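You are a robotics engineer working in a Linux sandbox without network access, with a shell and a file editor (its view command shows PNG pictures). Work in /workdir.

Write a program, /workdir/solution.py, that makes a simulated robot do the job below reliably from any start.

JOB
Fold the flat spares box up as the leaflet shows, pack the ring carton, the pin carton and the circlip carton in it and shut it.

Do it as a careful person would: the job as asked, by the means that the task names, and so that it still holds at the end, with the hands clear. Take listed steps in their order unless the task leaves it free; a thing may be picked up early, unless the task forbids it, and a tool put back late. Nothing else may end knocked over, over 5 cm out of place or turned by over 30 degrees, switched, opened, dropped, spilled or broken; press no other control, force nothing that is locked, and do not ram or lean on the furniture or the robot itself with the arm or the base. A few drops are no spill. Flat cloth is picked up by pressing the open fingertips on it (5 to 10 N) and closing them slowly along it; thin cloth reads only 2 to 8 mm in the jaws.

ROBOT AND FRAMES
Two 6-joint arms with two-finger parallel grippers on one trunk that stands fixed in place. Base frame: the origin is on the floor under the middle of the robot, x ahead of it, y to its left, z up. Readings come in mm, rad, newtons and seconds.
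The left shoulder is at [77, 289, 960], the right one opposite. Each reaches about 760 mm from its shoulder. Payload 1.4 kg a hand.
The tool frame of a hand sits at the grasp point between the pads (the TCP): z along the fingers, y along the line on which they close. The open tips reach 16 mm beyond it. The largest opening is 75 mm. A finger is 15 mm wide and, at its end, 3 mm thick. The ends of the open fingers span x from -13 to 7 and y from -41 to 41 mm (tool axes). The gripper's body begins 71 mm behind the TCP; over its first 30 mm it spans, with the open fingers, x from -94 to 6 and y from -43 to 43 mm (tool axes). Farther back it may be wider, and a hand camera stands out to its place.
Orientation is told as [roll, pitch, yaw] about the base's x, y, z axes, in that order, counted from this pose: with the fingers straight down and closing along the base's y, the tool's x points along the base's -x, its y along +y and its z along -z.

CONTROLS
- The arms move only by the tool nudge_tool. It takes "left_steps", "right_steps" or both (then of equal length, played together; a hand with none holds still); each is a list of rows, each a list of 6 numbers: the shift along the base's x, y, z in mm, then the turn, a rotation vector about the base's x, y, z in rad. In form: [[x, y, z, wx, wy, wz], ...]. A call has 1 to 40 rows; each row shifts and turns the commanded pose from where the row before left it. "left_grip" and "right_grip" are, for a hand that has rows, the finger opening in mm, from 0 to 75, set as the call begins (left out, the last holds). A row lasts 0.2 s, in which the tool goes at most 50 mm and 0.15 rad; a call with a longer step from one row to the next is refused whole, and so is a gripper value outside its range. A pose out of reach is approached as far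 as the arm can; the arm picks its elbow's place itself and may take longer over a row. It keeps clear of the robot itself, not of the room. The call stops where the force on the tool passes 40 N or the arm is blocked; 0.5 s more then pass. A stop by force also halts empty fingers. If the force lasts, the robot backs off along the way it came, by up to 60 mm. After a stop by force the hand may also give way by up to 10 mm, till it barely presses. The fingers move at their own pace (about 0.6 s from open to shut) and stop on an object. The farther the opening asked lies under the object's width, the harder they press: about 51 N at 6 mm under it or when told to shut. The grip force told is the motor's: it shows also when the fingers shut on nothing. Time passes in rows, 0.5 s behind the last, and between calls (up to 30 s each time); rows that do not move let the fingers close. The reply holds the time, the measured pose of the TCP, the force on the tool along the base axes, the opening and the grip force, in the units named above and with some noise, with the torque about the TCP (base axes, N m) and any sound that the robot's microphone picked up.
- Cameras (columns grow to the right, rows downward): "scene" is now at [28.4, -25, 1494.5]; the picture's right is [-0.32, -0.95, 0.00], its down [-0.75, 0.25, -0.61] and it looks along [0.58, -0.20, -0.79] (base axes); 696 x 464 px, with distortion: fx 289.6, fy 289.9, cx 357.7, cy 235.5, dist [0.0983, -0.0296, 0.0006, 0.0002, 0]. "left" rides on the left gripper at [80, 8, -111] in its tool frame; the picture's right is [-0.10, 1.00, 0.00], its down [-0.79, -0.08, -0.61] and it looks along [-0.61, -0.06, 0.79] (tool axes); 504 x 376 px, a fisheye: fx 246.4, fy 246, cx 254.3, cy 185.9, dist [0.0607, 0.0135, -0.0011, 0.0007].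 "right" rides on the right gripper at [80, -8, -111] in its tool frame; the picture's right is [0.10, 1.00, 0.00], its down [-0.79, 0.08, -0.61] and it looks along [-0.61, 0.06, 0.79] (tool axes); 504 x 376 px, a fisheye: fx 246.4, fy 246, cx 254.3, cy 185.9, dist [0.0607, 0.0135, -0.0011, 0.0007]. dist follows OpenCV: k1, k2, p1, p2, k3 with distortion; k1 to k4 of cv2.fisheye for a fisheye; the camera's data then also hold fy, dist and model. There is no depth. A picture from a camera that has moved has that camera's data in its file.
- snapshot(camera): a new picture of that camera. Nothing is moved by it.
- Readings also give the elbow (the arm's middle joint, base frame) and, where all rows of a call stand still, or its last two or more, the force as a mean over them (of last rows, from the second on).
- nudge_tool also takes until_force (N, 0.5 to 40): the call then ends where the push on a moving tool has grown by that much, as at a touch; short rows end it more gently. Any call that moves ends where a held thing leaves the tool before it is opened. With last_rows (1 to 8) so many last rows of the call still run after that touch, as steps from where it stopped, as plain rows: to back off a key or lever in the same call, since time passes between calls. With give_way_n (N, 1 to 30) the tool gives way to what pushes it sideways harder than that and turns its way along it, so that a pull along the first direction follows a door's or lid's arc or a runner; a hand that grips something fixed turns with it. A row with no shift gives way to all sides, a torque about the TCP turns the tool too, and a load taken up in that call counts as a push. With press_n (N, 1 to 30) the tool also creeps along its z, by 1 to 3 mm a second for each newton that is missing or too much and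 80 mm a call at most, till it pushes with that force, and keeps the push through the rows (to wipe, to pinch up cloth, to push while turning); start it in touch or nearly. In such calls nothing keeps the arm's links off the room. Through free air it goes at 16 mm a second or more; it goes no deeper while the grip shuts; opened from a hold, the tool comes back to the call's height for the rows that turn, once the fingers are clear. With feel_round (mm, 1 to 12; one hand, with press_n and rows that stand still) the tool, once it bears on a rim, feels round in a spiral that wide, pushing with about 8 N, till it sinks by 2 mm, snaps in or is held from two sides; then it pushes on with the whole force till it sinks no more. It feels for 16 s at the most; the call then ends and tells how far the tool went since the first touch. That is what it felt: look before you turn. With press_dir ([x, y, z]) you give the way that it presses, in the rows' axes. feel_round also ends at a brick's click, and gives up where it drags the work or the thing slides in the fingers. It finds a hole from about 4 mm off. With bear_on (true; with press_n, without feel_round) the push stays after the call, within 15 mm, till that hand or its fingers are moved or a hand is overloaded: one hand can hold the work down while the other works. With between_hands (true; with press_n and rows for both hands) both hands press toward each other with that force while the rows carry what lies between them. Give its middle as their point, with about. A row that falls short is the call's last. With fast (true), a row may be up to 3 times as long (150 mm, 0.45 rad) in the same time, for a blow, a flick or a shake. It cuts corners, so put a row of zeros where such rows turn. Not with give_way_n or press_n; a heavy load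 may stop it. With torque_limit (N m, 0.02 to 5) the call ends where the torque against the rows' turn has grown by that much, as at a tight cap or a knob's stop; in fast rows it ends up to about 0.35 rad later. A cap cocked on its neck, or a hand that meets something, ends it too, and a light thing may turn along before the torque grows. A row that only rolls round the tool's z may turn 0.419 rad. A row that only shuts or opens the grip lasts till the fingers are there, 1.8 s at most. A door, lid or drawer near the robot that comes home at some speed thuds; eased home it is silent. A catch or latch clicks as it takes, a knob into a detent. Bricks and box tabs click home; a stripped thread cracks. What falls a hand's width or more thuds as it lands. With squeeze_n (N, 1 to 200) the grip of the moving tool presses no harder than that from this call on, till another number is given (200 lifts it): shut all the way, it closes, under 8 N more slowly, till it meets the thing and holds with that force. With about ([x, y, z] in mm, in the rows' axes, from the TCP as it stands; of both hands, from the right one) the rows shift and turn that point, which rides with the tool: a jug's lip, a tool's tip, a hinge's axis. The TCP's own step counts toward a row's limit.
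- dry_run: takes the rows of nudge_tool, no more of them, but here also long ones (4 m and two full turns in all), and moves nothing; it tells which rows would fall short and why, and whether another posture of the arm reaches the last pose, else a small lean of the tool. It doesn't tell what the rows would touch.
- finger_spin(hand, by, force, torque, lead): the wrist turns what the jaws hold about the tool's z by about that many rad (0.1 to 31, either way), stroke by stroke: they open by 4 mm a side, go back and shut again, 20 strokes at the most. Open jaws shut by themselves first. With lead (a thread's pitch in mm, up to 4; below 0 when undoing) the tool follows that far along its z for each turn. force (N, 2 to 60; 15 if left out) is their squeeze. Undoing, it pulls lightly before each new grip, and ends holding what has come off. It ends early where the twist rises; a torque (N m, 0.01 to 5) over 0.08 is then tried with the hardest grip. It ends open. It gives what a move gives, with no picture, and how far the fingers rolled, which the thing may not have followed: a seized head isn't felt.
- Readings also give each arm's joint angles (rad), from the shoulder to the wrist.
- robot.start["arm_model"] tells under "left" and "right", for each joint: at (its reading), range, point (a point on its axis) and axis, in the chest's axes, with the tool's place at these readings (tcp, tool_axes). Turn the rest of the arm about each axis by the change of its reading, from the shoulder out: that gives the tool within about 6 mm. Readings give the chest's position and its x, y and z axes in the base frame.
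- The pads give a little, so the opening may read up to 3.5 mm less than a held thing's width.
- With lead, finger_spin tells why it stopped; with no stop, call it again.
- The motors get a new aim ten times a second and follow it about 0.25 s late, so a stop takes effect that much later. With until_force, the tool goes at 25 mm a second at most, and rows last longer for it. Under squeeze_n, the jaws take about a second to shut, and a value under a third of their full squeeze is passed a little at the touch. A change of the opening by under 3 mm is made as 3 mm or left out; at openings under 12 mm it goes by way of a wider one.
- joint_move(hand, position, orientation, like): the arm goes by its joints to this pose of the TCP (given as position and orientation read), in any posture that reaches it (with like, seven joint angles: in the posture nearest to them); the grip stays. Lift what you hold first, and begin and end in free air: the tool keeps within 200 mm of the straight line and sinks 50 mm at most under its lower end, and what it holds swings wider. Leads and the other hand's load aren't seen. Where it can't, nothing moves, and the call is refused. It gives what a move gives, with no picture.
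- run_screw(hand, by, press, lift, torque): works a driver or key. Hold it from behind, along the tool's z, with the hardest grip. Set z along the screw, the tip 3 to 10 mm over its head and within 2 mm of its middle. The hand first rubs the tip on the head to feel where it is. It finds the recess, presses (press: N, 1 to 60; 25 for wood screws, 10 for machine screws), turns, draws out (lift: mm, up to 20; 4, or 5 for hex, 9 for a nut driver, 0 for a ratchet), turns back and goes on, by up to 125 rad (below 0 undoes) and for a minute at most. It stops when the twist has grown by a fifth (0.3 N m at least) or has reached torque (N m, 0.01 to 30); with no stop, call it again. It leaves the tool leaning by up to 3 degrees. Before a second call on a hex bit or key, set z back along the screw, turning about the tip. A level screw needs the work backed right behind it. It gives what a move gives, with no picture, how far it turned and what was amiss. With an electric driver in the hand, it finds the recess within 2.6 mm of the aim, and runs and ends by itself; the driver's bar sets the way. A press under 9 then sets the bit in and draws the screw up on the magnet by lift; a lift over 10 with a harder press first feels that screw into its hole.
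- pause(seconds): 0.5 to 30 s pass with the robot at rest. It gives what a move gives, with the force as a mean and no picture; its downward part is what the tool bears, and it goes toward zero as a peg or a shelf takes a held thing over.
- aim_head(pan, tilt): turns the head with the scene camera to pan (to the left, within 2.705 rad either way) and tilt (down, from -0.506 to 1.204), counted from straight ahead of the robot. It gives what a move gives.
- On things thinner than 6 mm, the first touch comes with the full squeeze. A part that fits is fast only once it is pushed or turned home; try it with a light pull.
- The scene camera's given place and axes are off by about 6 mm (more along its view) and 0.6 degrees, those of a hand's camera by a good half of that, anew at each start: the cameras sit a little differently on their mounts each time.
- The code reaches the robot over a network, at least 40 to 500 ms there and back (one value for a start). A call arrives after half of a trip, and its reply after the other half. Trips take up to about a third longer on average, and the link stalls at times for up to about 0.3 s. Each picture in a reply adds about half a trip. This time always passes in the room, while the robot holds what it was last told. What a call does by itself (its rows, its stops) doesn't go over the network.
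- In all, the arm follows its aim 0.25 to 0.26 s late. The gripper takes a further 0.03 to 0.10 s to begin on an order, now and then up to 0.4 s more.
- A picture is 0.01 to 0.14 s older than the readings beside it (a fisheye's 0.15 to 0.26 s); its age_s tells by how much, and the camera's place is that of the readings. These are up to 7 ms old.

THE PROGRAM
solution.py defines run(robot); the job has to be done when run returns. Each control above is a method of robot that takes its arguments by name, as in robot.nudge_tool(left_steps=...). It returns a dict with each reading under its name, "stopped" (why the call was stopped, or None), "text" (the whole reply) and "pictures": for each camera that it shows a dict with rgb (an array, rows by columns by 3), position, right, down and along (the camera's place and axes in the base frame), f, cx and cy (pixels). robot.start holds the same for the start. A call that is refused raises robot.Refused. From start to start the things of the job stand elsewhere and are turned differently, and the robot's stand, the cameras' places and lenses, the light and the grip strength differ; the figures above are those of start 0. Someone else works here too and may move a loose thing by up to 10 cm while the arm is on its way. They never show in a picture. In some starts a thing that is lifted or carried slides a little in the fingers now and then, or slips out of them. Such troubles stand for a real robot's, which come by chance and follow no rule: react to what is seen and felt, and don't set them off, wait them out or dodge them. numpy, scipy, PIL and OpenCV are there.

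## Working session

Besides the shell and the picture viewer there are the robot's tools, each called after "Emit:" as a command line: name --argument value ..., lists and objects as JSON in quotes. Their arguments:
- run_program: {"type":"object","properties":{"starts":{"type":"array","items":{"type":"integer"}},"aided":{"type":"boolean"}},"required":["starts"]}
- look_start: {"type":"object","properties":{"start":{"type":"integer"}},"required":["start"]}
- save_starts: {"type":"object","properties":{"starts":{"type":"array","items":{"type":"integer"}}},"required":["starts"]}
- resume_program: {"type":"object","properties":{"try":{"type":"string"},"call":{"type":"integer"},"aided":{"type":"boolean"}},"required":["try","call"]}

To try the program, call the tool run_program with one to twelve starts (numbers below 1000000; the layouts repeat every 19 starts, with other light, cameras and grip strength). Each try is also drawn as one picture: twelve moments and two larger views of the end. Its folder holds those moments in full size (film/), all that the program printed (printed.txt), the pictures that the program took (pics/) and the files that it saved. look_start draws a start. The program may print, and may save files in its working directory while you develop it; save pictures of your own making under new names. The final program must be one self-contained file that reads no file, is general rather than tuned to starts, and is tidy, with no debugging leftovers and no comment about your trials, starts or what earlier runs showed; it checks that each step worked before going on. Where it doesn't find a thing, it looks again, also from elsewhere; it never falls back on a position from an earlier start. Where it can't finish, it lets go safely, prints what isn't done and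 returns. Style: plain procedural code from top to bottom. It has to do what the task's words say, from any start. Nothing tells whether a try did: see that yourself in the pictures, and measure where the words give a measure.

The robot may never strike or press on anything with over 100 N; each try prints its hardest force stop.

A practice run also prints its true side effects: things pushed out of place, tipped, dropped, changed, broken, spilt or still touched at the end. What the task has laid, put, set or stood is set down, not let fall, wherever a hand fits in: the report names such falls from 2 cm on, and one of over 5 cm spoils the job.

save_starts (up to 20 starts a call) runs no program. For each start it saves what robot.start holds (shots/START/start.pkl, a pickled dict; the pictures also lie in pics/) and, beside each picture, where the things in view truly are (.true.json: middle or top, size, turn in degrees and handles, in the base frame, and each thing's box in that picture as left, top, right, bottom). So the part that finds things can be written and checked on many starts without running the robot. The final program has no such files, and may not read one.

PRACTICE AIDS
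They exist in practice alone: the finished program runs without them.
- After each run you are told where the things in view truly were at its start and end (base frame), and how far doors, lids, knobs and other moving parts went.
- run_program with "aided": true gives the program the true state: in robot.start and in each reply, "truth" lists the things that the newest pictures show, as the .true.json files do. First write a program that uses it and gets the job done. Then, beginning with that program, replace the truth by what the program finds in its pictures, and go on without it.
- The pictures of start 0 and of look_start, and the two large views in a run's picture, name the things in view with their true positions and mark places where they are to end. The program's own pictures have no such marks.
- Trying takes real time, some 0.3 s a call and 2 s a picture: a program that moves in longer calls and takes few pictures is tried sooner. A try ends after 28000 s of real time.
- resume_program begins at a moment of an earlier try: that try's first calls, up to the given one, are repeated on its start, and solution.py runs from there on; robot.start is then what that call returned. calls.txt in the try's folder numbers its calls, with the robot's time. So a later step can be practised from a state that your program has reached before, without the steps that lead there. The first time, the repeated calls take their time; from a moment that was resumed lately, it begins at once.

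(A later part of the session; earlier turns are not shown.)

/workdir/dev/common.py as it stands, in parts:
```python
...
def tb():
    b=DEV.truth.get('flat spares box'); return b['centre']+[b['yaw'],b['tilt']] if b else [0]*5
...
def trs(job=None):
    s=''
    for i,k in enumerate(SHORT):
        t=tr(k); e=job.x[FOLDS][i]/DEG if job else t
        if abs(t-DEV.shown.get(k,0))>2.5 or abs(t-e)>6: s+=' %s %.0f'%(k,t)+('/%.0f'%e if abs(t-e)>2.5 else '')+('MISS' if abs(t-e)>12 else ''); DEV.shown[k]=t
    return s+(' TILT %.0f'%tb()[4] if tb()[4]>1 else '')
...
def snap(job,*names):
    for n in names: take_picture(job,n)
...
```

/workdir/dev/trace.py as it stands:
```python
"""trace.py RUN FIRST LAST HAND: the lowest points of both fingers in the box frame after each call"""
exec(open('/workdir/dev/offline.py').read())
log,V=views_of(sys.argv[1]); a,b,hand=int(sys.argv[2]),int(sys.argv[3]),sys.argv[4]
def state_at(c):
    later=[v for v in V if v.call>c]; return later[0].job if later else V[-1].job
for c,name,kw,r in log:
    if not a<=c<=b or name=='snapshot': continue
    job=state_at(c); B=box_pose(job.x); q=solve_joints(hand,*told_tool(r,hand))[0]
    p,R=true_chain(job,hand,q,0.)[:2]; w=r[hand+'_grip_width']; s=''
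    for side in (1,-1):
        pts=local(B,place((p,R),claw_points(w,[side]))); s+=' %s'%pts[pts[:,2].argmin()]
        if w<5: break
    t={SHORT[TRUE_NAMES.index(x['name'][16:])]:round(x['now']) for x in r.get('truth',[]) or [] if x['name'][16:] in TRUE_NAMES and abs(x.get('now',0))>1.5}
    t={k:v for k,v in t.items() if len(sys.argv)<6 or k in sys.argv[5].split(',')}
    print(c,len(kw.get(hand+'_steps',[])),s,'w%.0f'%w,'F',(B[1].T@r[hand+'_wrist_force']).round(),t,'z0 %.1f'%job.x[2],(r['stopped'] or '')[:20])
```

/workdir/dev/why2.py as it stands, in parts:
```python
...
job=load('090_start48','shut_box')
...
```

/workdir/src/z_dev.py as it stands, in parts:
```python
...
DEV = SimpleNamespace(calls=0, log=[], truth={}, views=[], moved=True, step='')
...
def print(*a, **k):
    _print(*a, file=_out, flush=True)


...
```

View /workdir/pic.png

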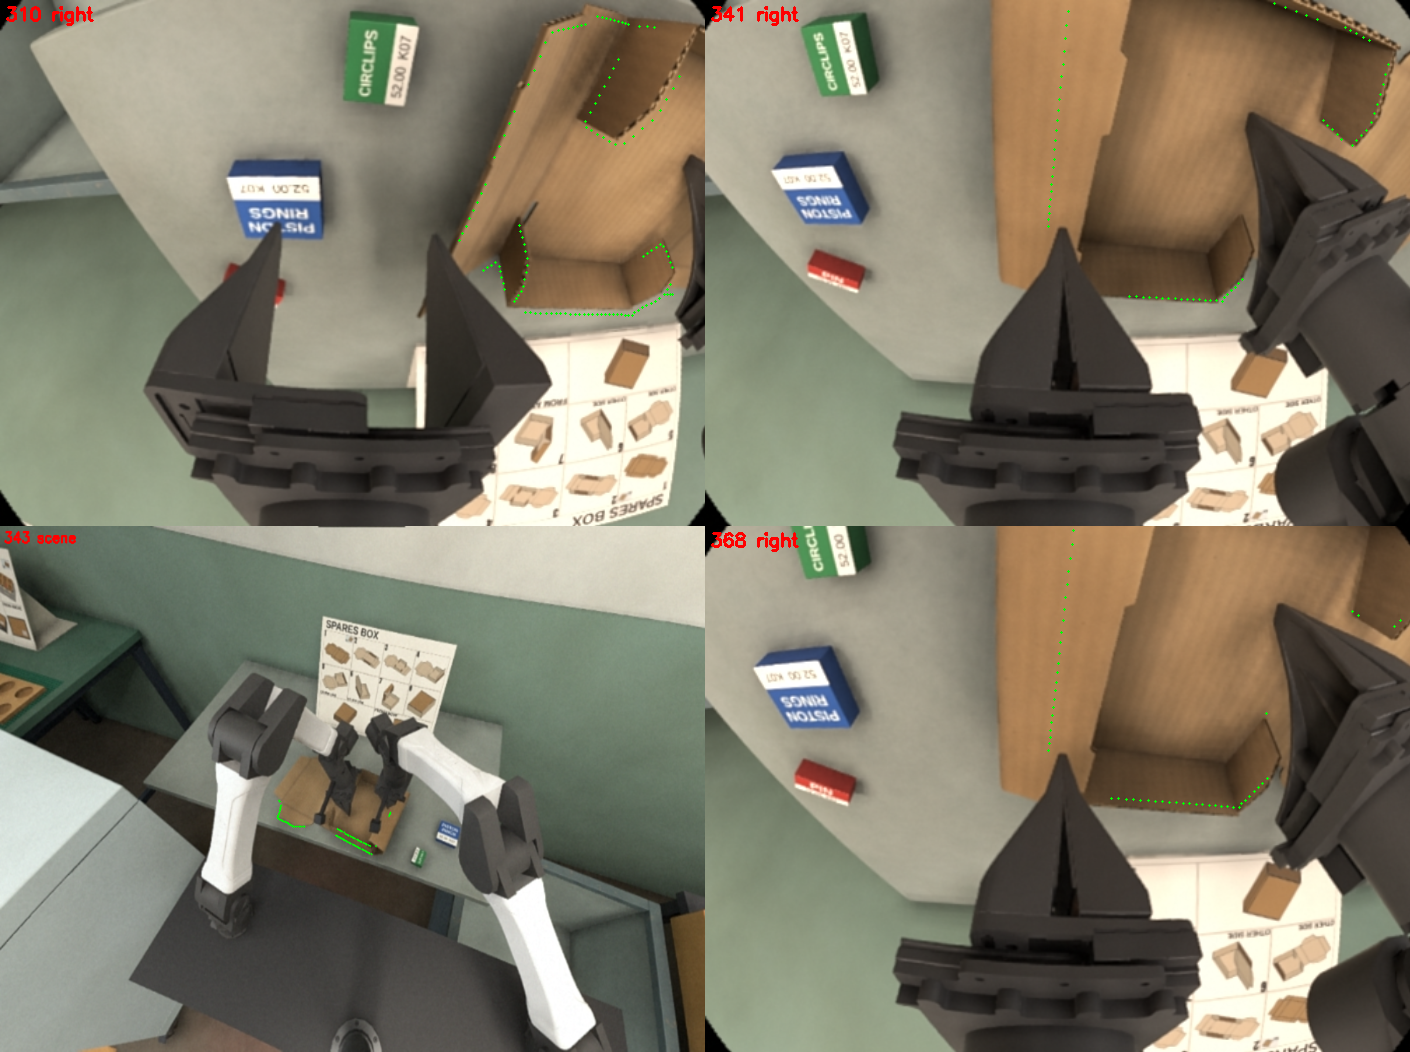

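```bash
cd /workdir && cat > dev/roll1.py <<'EOF'
DEV.verbose=True
_oj=open_jaws
def open_jaws(job,hand,opening):
    print('   before open',trs(),'w',job.arms[hand].opening, tb())
    snap(job,'left','right','scene')
    _oj(job,hand,opening)
    print('   after open',trs(), tb())
def press_tabs(job,hand,rot):
    print('   after stand off',trs(), tb()); snap(job,'left','right','scene')
    raise RuntimeError('stop')
EOF
./build.py roll1 103_start79 308; python3 dev/trace.py 103_start82 $(grep "roll inner" runs/103_start82/out.txt | head -1| awk '{print $1+14, $1+34}') right | cut -c1-90
```

```text
resume 103_start79 call 308
290 4  [ -4.6 -44.7  66.8] [  -4.3 -112.8   65.5] w66 F [6. 4. 3.] {} z0 741.4 
291 0  [ -4.5 -44.9  66.9] [  -4.1 -113.    65.6] w66 F [6. 5. 1.] {} z0 741.4 
292 3  [  3.7 -38.7  58.7] [   3.4 -106.9   57.3] w66 F [ 1. -0. 14.] {} z0 741.4 
293 3  [  4.4 -40.7  55. ] [   4.  -109.1   51.8] w66 F [ 3.  3. 19.] {} z0 741.4 
294 0  [  4.3 -40.4  53.6] [   4.1 -108.8   50.3] w66 F [ 0.  2. 17.] {} z0 741.4 
295 0  [  4.4 -40.6  52.8] [   4.2 -108.9   49.5] w66 F [-1.  1. 16.] {} z0 741.4 
296 0  [  4.5 -40.6  52.3] [   4.3 -109.    49. ] w66 F [-1.  1. 16.] {} z0 741.4 
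297 4  [  5.1 -46.3  64.6] [   4.9 -114.5   63.4] w66 F [ 4.  1. -0.] {} z0 741.4 
298 0  [  5.1 -47.1  65. ] [   4.9 -115.3   64.1] w66 F [3. 2. 0.] {} z0 741.4 
299 3  [  3.8 -42.   56.1] [   3.4 -110.1   55.4] w66 F [-4. -4. 11.] {} z0 741.4 
300 3  [  2.1 -46.3  49.4] [   1.7 -114.7   48. ] w66 F [ 2.  5. 22.] {} z0 741.4 
301 0  [  3.3 -46.4  43.2] [   2.9 -114.8   41.3] w66 F [ 1.  3. 19.] {} z0 741.4 
302 0  [  3.3 -46.5  43.1] [   2.9 -114.9   41.2] w66 F [ 1.  3. 19.] {} z0 741.4 
303 0  [  3.4 -46.7  42.9] [   2.8 -115.1   41. ] w66 F [ 0.  3. 19.] {} z0 741.4 
304 4  [  5.7 -46.5  54.8] [   5.3 -114.6   54.3] w66 F [-1. -0. -1.] {} z0 741.4 
305 0  [  5.5 -46.6  56.7] [   5.3 -114.7   56.1] w66 F [-0.  1. -2.] {} z0 741.4 
306 3  [  3.6 -42.7  45.4] [   3.3 -110.7   44.8] w66 F [ 1. -1. 11.] {} z0 741.4 
307 3  [  0.8 -48.8   7.3] [   0.5 -117.5    8.2] w66 F [ 1.  5. 10.] {} z0 741.4 
308 5  [  2.7 -49.   11.3] [   2.5 -117.5   12.4] w66 F [-1.  4. -4.] {} z0 741.4 
309 8  [  1.6 -52.5  13.3] [  1.3 -76.7  13.8] w22 F [-9. -5.  1.] {} z0 741.4 
310 8  [  1.5 -48.3   6.3] [  1.6 -73.4   6.5] w23 F [-1. -2.  5.] {} z0 741.4 
```

Emit:
resume_program --try "103_start79" --call 308 --aided true

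```text
start 79: the program ran to its end; ended at 761 s after 37 calls; force stops 0; side effects: kit box is still touched; picture: runs/106_start79/film.png
truly, at the start (base frame, mm): flat spares box middle [465.0, 247.0, 741.0], turned -160.0 degrees; ring carton middle [431.0, -119.0, 749.0], turned -96.0 degrees; flat spares box inside top [466.0, 245.0, 743.0], turned -160.0 degrees; pin carton middle [531.0, -169.0, 750.0], turned 56.0 degrees; circlip carton middle [362.0, -14.0, 749.0], turned 164.0 degrees; flat spares box right side middle [352.0, 205.0, 741.0], turned to 0.0 degrees (shut 90.0, open 0.0); flat spares box right front ear middle [318.0, 297.0, 741.0], turned to -0.0 degrees (shut 90.0, open 0.0); flat spares box right lid wing middle [427.0, 31.0, 741.0], turned to 0.0 degrees (shut 90.0, open 0.0); flat spares box right back ear middle [385.0, 116.0, 741.0], turned to 0.0 degrees (shut 90.0, open 0.0); flat spares box front wall middle [432.0, 337.0, 741.0], turned to -0.0 degrees (shut 90.0, open 0.0); flat spares box wall top middle [422.0, 363.0, 741.0], turned to -0.0 degrees (shut 90.0, open 0.0); flat spares box inner wall middle [413.0, 388.0, 741.0], turned to 0.0 degrees (shut 90.0, open 0.0); flat spares box back wall middle [498.0, 157.0, 741.0], turned to -0.0 degrees (shut 90.0, open 0.0); flat spares box lid flap middle [560.0, -8.0, 741.0], turned to 0.0 degrees (shut 90.0, open 0.0); flat spares box lid middle [530.0, 72.0, 741.0], turned to 0.0 degrees (shut 90.0, open 0.0); flat spares box left side middle [578.0, 289.0, 741.0], turned to 0.0 degrees (shut 90.0, open 0.0)
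truly, at the end (base frame, mm): flat spares box middle [418.0, 128.0, 741.0], turned -9.0 degrees; ring carton middle [431.0, -119.0, 749.0], turned -96.0 degrees; flat spares box inside top [419.0, 130.0, 743.0], turned -9.0 degrees; pin carton middle [531.0, -169.0, 750.0], turned 56.0 degrees; circlip carton middle [341.0, -52.0, 749.0], turned 171.0 degrees; flat spares box left back ear middle [360.0, 214.0, 766.0], turned to 73.8 degrees (shut 90.0, open 0.0); flat spares box wall top middle [408.0, 60.0, 790.0], turned to 74.3 degrees (shut 90.0, open 0.0); flat spares box back wall middle [433.0, 223.0, 742.0], turned to 0.0 degrees (shut 90.0, open 0.0); flat spares box inner wall middle [408.0, 64.0, 768.0], turned to 104.5 degrees (shut 90.0, open 0.0); flat spares box front wall middle [407.0, 57.0, 766.0], turned to 89.6 degrees (shut 90.0, open 0.0); flat spares box left side middle [322.0, 143.0, 766.0], turned to 88.5 degrees (shut 90.0, open 0.0); flat spares box left front ear middle [340.0, 71.0, 766.0], turned to 89.6 degrees (shut 90.0, open 0.0); flat spares box right back ear middle [498.0, 185.0, 766.0], turned to 87.8 degrees (shut 90.0, open 0.0); flat spares box right side middle [514.0, 113.0, 766.0], turned to 88.5 degrees (shut 90.0, open 0.0); flat spares box lid middle [447.0, 312.0, 742.0], turned to -0.0 degrees (shut 90.0, open 0.0); flat spares box left lid wing middle [339.0, 332.0, 742.0], turned to 0.1 degrees (shut 90.0, open 0.0)
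truly, parts that move: flat spares box right side turns from 90 (shut) to 0 (open) degrees: 0 at the start, 0 to 143.6 on the way, 88.5 at the end; flat spares box right front ear turns from 90 (shut) to 0 (open) degrees: -0 at the start, -20.9 to 135.6 on the way, 89.6 at the end; flat spares box right lid wing turns from 90 (shut) to 0 (open) degrees: 0 at the start, 0 to 0.3 on the way, 0.3 at the end; flat spares box right back ear turns from 90 (shut) to 0 (open) degrees: 0 at the start, -20.8 to 149.8 on the way, 87.8 at the end; flat spares box front wall turns from 90 (shut) to 0 (open) degrees: -0 at the start, -0 to 98.2 on the way, 89.6 at the end; flat spares box wall top turns from 90 (shut) to 0 (open) degrees: -0 at the start, -0 to 97.2 on the way, 74.3 at the end; flat spares box inner wall turns from 90 (shut) to 0 (open) degrees: 0 at the start, -0.8 to 109.9 on the way, 104.5 at the end; flat spares box back wall turns from 90 (shut) to 0 (open) degrees: -0 at the start, -0.7 to 0.2 on the way, 0 at the end
```

```bash
cd /workdir && ./p "" 200 | tail -32; python3 dev/trace.py 106_start79 328 345 right fr,rim,in,s-,s+ | cut -c1-170; ls runs/106*/pics | tail -12
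```

```text
== 106_start79
--- lock_front at call 308, clock 700
 308 >> roll inner: r 0.3/0.9 at 0 z [ 26.  -0. -97.] hold [-32.  40.] [0. 0. 0.] var 0.0 1s
 310 r 77/84 box 419 129 y-9 (-6 +4 +1) s- 74 fe- 76 be- 74/71 s+ 80/82 fe+ 77 be+ 88 fr 35 rim 12
       pushed 96% 8.6 N  fe- 126 s+ 74 fe+ 129 fr 98 rim 53 in 11
       lean [  0. -46.  64.] [0, 0.9, -1.6] at [ -1.4 -46.4  65.3]  fe- 111 fe+ 111 fr 96 rim 44 in 6
       lean [  0. -44.  58.] [0, 0, -8] at [ -1.8 -44.6  60.1]  fe- 116 s+ 76 fe+ 116 rim 54 in 10
       lean [  0. -46.  52.] [0, -2.0, -18] at [ -2.  -43.1  57.8]  s- 78 fe- 120 fe+ 119 rim 58
       lean [  0.  -46.   61.7] [0, 0.9, -1.6] at [ -1.2 -48.5  61.8]  s- 81 fe- 102 s+ 83 fe+ 98 fr 91 in 5
       lean [  0.  -44.   53.7] [0, 0, -8] at [ -1.6 -46.5  56.7]  s- 83 rim 63 in 15
       lean [  0.  -46.   50.7] [0, np.float64(-2.6298924701792994), -18] at [ -4.2 -50.   12.9]  s- 90 fe- 90 s+ 90 fe+ 90 rim 97 in 61
       lean [  0. -47.  28.] [0, -3, -4.5] at [ -7.9 -51.3  12.2]  rim 94 in 66
   before open  rim 70 in 110 w 8.6 [418.0, 128.0, 741.0, -9.0, 0]
   after open  rim 73 in 106 [418.0, 128.0, 741.0, -9.0, 0]
   after stand off  [418.0, 128.0, 741.0, -9.0, 0]
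Traceback (most recent call last):
  File "solution.py", line 3255, in try_move
  File "solution.py", line 2219, in try_move
  File "solution.py", line 2470, in roll_over
  File "solution.py", line 3282, in press_tabs
RuntimeError: stop
--- fail at call 345, clock 760
328 0  [ -3.5 -47.5  47.8] [  -3.6 -116.    47.2] w66 F [-2. -1. 20.] {'rim': 71, 'in': 11, 'fr': 93, 's-': 83, 's+': 83} z0 743.8 
329 5  [ -0.8 -46.7  62.5] [  -0.4 -115.1   63. ] w66 F [-1. -2. -1.] {'rim': 57, 'in': 5, 'fr': 91, 's-': 81, 's+': 83} z0 743.8 
330 0  [ -0.8 -46.9  62.9] [  -0.3 -115.2   63.4] w66 F [ 0. -0. -2.] {'rim': 56, 'in': 5, 'fr': 91, 's-': 80, 's+': 83} z0 743.8 
331 3  [ -4.2 -43.3  53.6] [  -3.6 -111.6   54.1] w66 F [-5. -8. 12.] {'rim': 63, 'in': 15, 'fr': 91, 's-': 83, 's+': 84} z0 743.8 
332 4  [ -7.1 -49.9   9.3] [  -7.9 -118.8   11.5] w66 F [1. 2. 5.] {'fr': 89, 'rim': 97, 'in': 61, 's-': 90, 's+': 90} z0 743.8 
333 5  [ -7.6 -51.   12.5] [  -7.2 -119.8   14.5] w66 F [-2.  4. -3.] {'fr': 89, 'rim': 94, 'in': 66, 's-': 90, 's+': 90} z0 743.8 
334 9  [ -7.8 -53.7  10.1] [ -7.9 -77.4  10.7] w21 F [-3. -3.  4.] {'in': 77, 'fr': 90, 'rim': 86, 's-': 89, 's+': 89} z0 743.8 
335 8  [ -7.7 -49.7   0.4] [ -7.3 -76.6   1.1] w24 F [-5. -6.  6.] {'in': 78, 'fr': 89, 'rim': 86, 's-': 89, 's+': 89} z0 743.8 
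336 8  [ -5.3 -50.5   0.9] [ -5.3 -77.6   1.4] w25 F [2. 3. 3.] {'in': 77, 'fr': 89, 'rim': 86, 's-': 89, 's+': 89} z0 743.8 
337 8  [ -4.9 -63.3   2.1] [ -5.  -74.4   2.2] w9 F [ 2.  6. -0.] {'fr': 90, 'in': 110, 'rim': 70, 's-': 88, 's+': 88} z0 743.8 
341 3  [ -3.6 -45.1   2. ] [  -2.7 -122.3    6.2] w75 F [6. 7. 3.] {'fr': 90, 'in': 106, 'rim': 73, 's-': 88, 's+': 88} z0 743.8 
342 7  [-10.8 -41.6  80.8] [ -10.1 -119.    85. ] w75 F [ 1. -0. -3.] {'rim': 74, 'in': 105, 'fr': 90, 's-': 88, 's+': 88} z0 743.8 
385_left.json
385_left.png
386_right.json
386_right.png
387_scene.json
387_scene.png
390_left.json
390_left.png
391_right.json
391_right.png
392_scene.json
392_scene.png
```

```bash
cd /workdir; ls; wc -l src/*.py; cat src/k_walls.py
```

```text
build.py
dev
p
pic.png
pic1.png
pics
runs
shots
solution.py
src
start0
   303 src/a_base.py
   227 src/b_state.py
   271 src/c_vision.py
   163 src/d_things.py
   200 src/e_motion.py
   215 src/f_clear.py
   138 src/g_survey.py
   174 src/h_hold.py
   270 src/i_fold.py
    72 src/i_pry.py
   195 src/j_slide.py
   277 src/k_walls.py
   196 src/l_lid.py
   193 src/m_pack.py
   225 src/n_shut.py
    91 src/z_dev.py
  3210 total
# ---------------------------------------------------------------- walls and ears

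FLAT_STANDS = [(420, 50, 0)]  # x, y and yaw (degrees) at which the hands get at the flat box well


def pry_move(crease, panel, spots, tops, attempt):
    """tops are the tilts (degrees) to which the hand may go, the best first."""
    return SimpleNamespace(planner=plan_pry, player=pry_edge, liked=FLAT_STANDS, fair=3.3, crease=crease, panel=panel,
                           spots=np.array(spots, float), tops=np.array(tops) * DEG, squeeze=(9, 8, 12)[attempt % 3])


def lift_move(crease, panel, spots, rise, giving=None, stride=10):
    return SimpleNamespace(planner=plan_lift, player=lift_edge, liked=FLAT_STANDS, fair=3.5, support="floor",
                           crease=crease, panel=panel, spots=np.array(spots, float), rise=rise * DEG,
                           giving=giving or {}, stride=stride)


def stroke_move(panel, keys, pushes, spots, depth, by_tip=0, stride=24, thrust=0, extra=1.2, back=0.25, rise=0):
    """keys are the crease angles that the stroke passes, pushes the forces there."""
    return SimpleNamespace(planner=plan_stroke, player=play_stroke, liked=FLAT_STANDS, fair=3.5, support="floor",
                           panel=panel, keys=keys, pushes=pushes, spots=np.array(spots, float),
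                           outward=np.sign(spots[0][0]) * EX, depth=depth, by_tip=by_tip, stride=stride,
                           thrust=thrust, extra=extra, back=back, rise=rise)


def side_move(job, s, attempt=0):
    name = "side" + TAG[s]
    now, spots = fold(job, name), [(s * 144.6, v) for v in (0, -45, 45)]
    if now < 3 * DEG:
        return pry_move(name, name, [(s * 144.6, v) for v in (0, -35, 35)], [36, 24], attempt)
    if now < 28 * DEG:
        return lift_move(name, name, spots, 68)
    return stroke_move(name, [{name: now}, {name: 135 * DEG}], [3, 3.4], spots, 11, stride=18, thrust=1, extra=2.2, rise=35)


def raise_sides(job):
    for s in sorted(TAG, key=lambda s: plan_pry(job, side_move(job, s)).total):
        name, misses = "side" + TAG[s], 0
        while fold(job, name) < 70 * DEG:
            if misses > 7:
                raise Failed("a side wall does not stand up")
            before = fold(job, name)
            try_move(job, side_move(job, s, misses), misses)
            misses += fold(job, name) < before + 5 * DEG


def ear_move(job, end, s, attempt):
    name, wall = end + " ear" + TAG[s], "side" + TAG[s]
    now, upright = fold(job, name), fold(job, wall)
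    keys = [{name: now, wall: upright},
            {name: now + 20 * DEG, wall: max(upright, 88 * DEG) if now < 40 * DEG else upright},
            {name: max(90 * DEG, now + 25 * DEG), wall: upright},
            {name: min(132 + 10 * attempt, 150) * DEG, wall: upright - 5 * DEG}]
    return stroke_move(name, keys, [0.9] * 4, [(s * 141, 114.3 * (1 if end == "back" else -1))], 27, by_tip=3, back=0.3)


def fold_ears(job):
    for end in ("front", "back"):
        for s in TAG:
            for attempt in range(6):
                if fold(job, end + " ear" + TAG[s]) > 65 * DEG:
                    break
                try_move(job, ear_move(job, end, s, attempt), attempt)
            else:
                raise Failed("an ear does not stay folded in")
    square_sides(job, 72 * DEG)


def square_sides(job, least):
    """Pushes the side walls upright if they lean out."""
    for s in TAG:
        name = "side" + TAG[s]
        if fold(job, name) < least:
            spots = [(s * 144.6, v) for v in (0, -30, 30)]
            try_move(job, stroke_move(name, [{name: fold(job, name)}, {name: 92 * DEG}], [1, 1.5], spots, 11, extra=1), 0)


def front_edge_height(job):
    return place(present_panels(job)[INDEX["inner"]], [0, -170.6, 0])[2] - job.x[2]


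def front_move(job, attempt):
    spots = [(u, -170.6) for u in (0, -15, 15)]
    if front_edge_height(job) > 3:
        return lift_move("front", "inner", spots, 76 - 0.8 * fold(job, "front") / DEG)
    if attempt % 4 == 3:
        return lift_move("front", "inner", spots, 36)
    return pry_move("rim", "inner", spots, [30, 22], attempt)


def raise_front(job):
    misses = 0
    while fold(job, "front") < 24 * DEG:
        if misses > 9:
            raise Failed("the front wall does not come up")
        before = front_edge_height(job)
        try_move(job, front_move(job, misses), misses)
        misses += front_edge_height(job) < before + 3


# ---------------------------------------------------------------- rolling the inner wall over

ROLL_OPENING = 66.0


def roll_track(job, stages, sizes, u):
    """The track on which a fingertip curls the inner front wall over."""
    poses = [stage[INDEX["inner"]] for stage in stages]
    normals = np.array([pose[1][:, 2] for pose in poses])
    points = np.array([place(pose, [u, -149, -HALF_CARD]) for pose in poses])
    back = np.clip(normals @ box_pose(job.x)[1][:, 1], 0, 1)[:, None]
    return SimpleNamespace(points=points - normals * back * (2.5 + 3 * back ** 4), normals=normals,
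                           forces=sizes[:, None] * normals, steering=0.1)


def plan_roll(job, move):
    inward = box_pose(job.x)[1][:, 1]
    stages, sizes = stroke_stages(job, move, 6)
    choices = tool_choices(heading_of(inward), [0], np.arange(-45, 46, 7.5), [90, 270], False)
    tips = lowest_point(choices) * [1, 0, 1] + np.sign(choices[:, :, 1] @ inward)[:, None] * EY * ROLL_OPENING / 2
    tips[np.abs(choices[:, 2, 0]) < 0.01, 0] = TIP[0]
    options = []
    for u in (0, -12, 12):
        track = roll_track(job, stages, sizes, u)
        points = np.vstack([track.points, in_box(job, [[u, -32, 52], [u, -46, 6], [0, -34, 74]])])
        forces = np.vstack([track.forces, np.outer([-14, -4, 0], EZ)])
        rots = np.repeat(choices[:, None], len(points), 1)
        positions = points - np.einsum("nkij,nj->nki", rots, tips)
        for hand in HANDS:
            rated = path_costs(job, hand, positions, rots, ROLL_OPENING, stages, forces, ["inner", "rim"], FINGER_SIDE != 0)
            rated.costs += 5 * (1 + choices[rated.keep, 2, 2]) + 0.01 * abs(u)
            options += [SimpleNamespace(hand=hand, cost=rated.costs[i], balls=rated.balls[i], aimed=rated.aimed[i],
                                        rot=choices[rated.keep[i]], tip=tips[rated.keep[i]], at=u,
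                                        points=track.points, forces=track.forces) for i in best_few(rated, 5)]
    return pair_up(job, options, "floor", stages)


def box_tip(job, plan):
    return local(box_pose(job.x), tip_place(job, plan.hand, plan.tip))


def lean_on(job, plan, point, force, rows=5):
    """Takes the plan's tip to a point, while its push changes to force (both in the box frame)."""
    forces = np.linspace(plan.force, box_pose(job.x)[1] @ force, rows + 1)[1:]
    points = np.linspace(tip_place(job, plan.hand, plan.tip), in_box(job, point), rows + 1)[1:]
    plan.force = forces[-1]
    through(job, plan.hand, points, plan.rot, plan.tip, forces, forces)


def capture_ears(job, plan):
    """Eases and presses the inner wall by turns till it has drawn the side walls in and slips past the ears.

    The finger bears near the rim, which makes the crease under the rim give before the one beyond it.
    """
    pull = 2.0
    for _ in range(8):
        _, ahead, height = box_tip(job, plan)
        if height < 43:
            return
        if ahead < -53:
            lean_on(job, plan, [plan.at, ahead, 68], [0, 0, 0], 3)
        lean_on(job, plan, [plan.at, -46, min(height + 8, 64)], [0, 0.9, -1.6], 4)
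        wait(job, 1)
        lean_on(job, plan, [plan.at, -44, min(height, 58)], [0, 0, -8], 3)
        lean_on(job, plan, [plan.at, -46, min(height, 55) - 3], [0, -pull, -18], 3)
        for _ in range(3):
            if box_tip(job, plan)[2] > 43:
                wait(job, 4)
        pull = np.clip(pull + 0.15 * (box_tip(job, plan)[1] + 48), 0.5, 4)
    raise Failed("the inner wall does not go down")


def pinch_rolled(job, plan):
    """Draws the inner wall toward the front wall with the jaws, slides down to their feet and pinches them.

    Tells whether they have come together.
    """
    hand, arm, middle = plan.hand, job.arms[plan.hand], plan.tip * [1, 0, 1]
    lean_on(job, plan, [plan.at, -47, 28], [0, -3, -4.5])
    arm.gripping = True
    stages = [(20, 25, -63, 24, -3, -4), (24, 25, -61, 12, -1, -6), (24, 25, -61, 3, -1, -6)]
    stages += [(0, squeeze, -68, 3, 0, -3 if squeeze < 40 else -1) for squeeze in (35, 50, 50, 50)]
    for opening, squeeze, ahead, height, pull, press in stages:
        path = line(tool_pose(job, hand), at_tip(in_box(job, [plan.at, ahead, height]), plan.rot, middle), tip=middle, rows=5)
        force = box_pose(job.x)[1] @ [0, pull, press]
        follow(job, {hand: path}, {hand: opening}, rest=3, pushes={hand: np.linspace(plan.force, force, 6)[1:]},
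               squeeze_n=squeeze)
        plan.force = force
        if arm.opening < 13:
            return arm.opening > 5
    return False


def press_tabs(job, hand, rot):
    """Presses on the rim till both tabs have clicked home."""
    plan = SimpleNamespace(hand=hand, rot=rot, tip=lowest_point(rot), force=np.zeros(3))
    slide(job, hand, at_tip(in_box(job, [0, -67, 79]), rot, plan.tip), 12, grip=0, tip=plan.tip, rest=2)
    glance(job, hand)
    if job.arms[hand].opening > 3:
        raise Failed("the inner wall has sprung open")
    for u in (0, -25, 25):
        lean_on(job, plan, [u, -67.5, 62], [0, 0, 0])
        lean_on(job, plan, [u, -67.5, 56], [0, 0, 0], 2)
        for force in (3, 8, 14, 20):
            lean_on(job, plan, [u, -67.5, 50], [0, 0, -force])
            if job.clicks >= 2 and force > 3:
                break
        lean_on(job, plan, [u, -67.5, 52], [0, 0, 0])
        lean_on(job, plan, [u, -67.5, 72], [0, 0, 0])
        if job.clicks >= 2:
            break
    glance(job, hand)
    job.locked = job.clicks >= 2 and fold(job, "front") > 84 * DEG


def roll_over(job, move, plan):
    """Curls the inner wall over with one finger of the open hand, pinches it against the front wall and locks it."""
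    hand, rot, tip = plan.hand, plan.rot, plan.tip
    take_hold(job, plan)
    for last in (False, True):
        move.keys[0] = {name: fold(job, name) for name in move.keys[0]}
        track, inward = roll_track(job, *stroke_stages(job, move, 30), plan.at), box_pose(job.x)[1][:, 1]
        overhang = (track.points[0] - place(present_panels(job)[INDEX["inner"]], [plan.at, -170.6, 0])) @ inward
        behind = track.points[0] - (14 + max(overhang, 0)) * inward
        if not last:
            travel(job, hand, at_tip(behind + 26 * EZ, rot, tip), ROLL_OPENING)
            glance(job, hand)
    through(job, hand, [behind + 16 * EZ, behind + 7 * EZ, *np.linspace(behind, track.points[0], 4)], rot, tip)
    expect(job, "front", 55 * DEG, 25 * DEG)
    expect_curl(job, 50 * DEG, 35 * DEG)
    doubt(job, [INDEX[name] for name in ("side-", "side+", "front ear-", "front ear+")], 10 * DEG)
    plan.force = push_along(job, plan, track, 14, 1, 16)[1]
    capture_ears(job, plan)
    caught = pinch_rolled(job, plan)
    open_jaws(job, hand, WIDE)
    if not caught:
        raise Failed("the inner wall was not caught")
    for name, angle in (("front", 90), ("rim", 78), ("inner", 101), ("side-", 88.5), ("side+", 88.5),
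                        ("front ear-", 90), ("front ear+", 90)):
        expect(job, name, angle * DEG, 2 * DEG)
    stand_off(job, hand, 76)
    press_tabs(job, hand, rot)


def roll_move(job):
    names = ("front", "rim", "inner")
    keys = [{name: fold(job, name) for name in names}]
    keys += [{name: max(angle * DEG, fold(job, name)) for name, angle in zip(names, angles)}
             for angles in ((90, 6, 5), (94, 30, 14), (94, 58, 20))]
    return SimpleNamespace(planner=plan_roll, player=roll_over, liked=FLAT_STANDS, fair=3.5, panel="inner", keys=keys,
                           pushes=[0.5, 2.6, 5.9, 7.8])


def lock_front(job):
    job.clicks = 0
    for attempt in range(6):
        square_sides(job, 66 * DEG)
        raise_front(job)
        try_move(job, roll_move(job), attempt)
        if job.locked:
            return
    raise Failed("the inner wall's tabs have not clicked home")


def back_ear_move(job, s):
    name = "back ear" + TAG[s]
    keys = [{name: fold(job, name)}, {name: 110 * DEG}, {name: 155 * DEG}]
    return stroke_move(name, keys, [0.4, 0.9, 1], [(s * 141, 110.3)], 20, back=0.2)


def square_back_ears(job):
    for s in TAG:
        for attempt in range(4):
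            if fold(job, "back ear" + TAG[s]) < 84 * DEG:
                try_move(job, back_ear_move(job, s), attempt)
```

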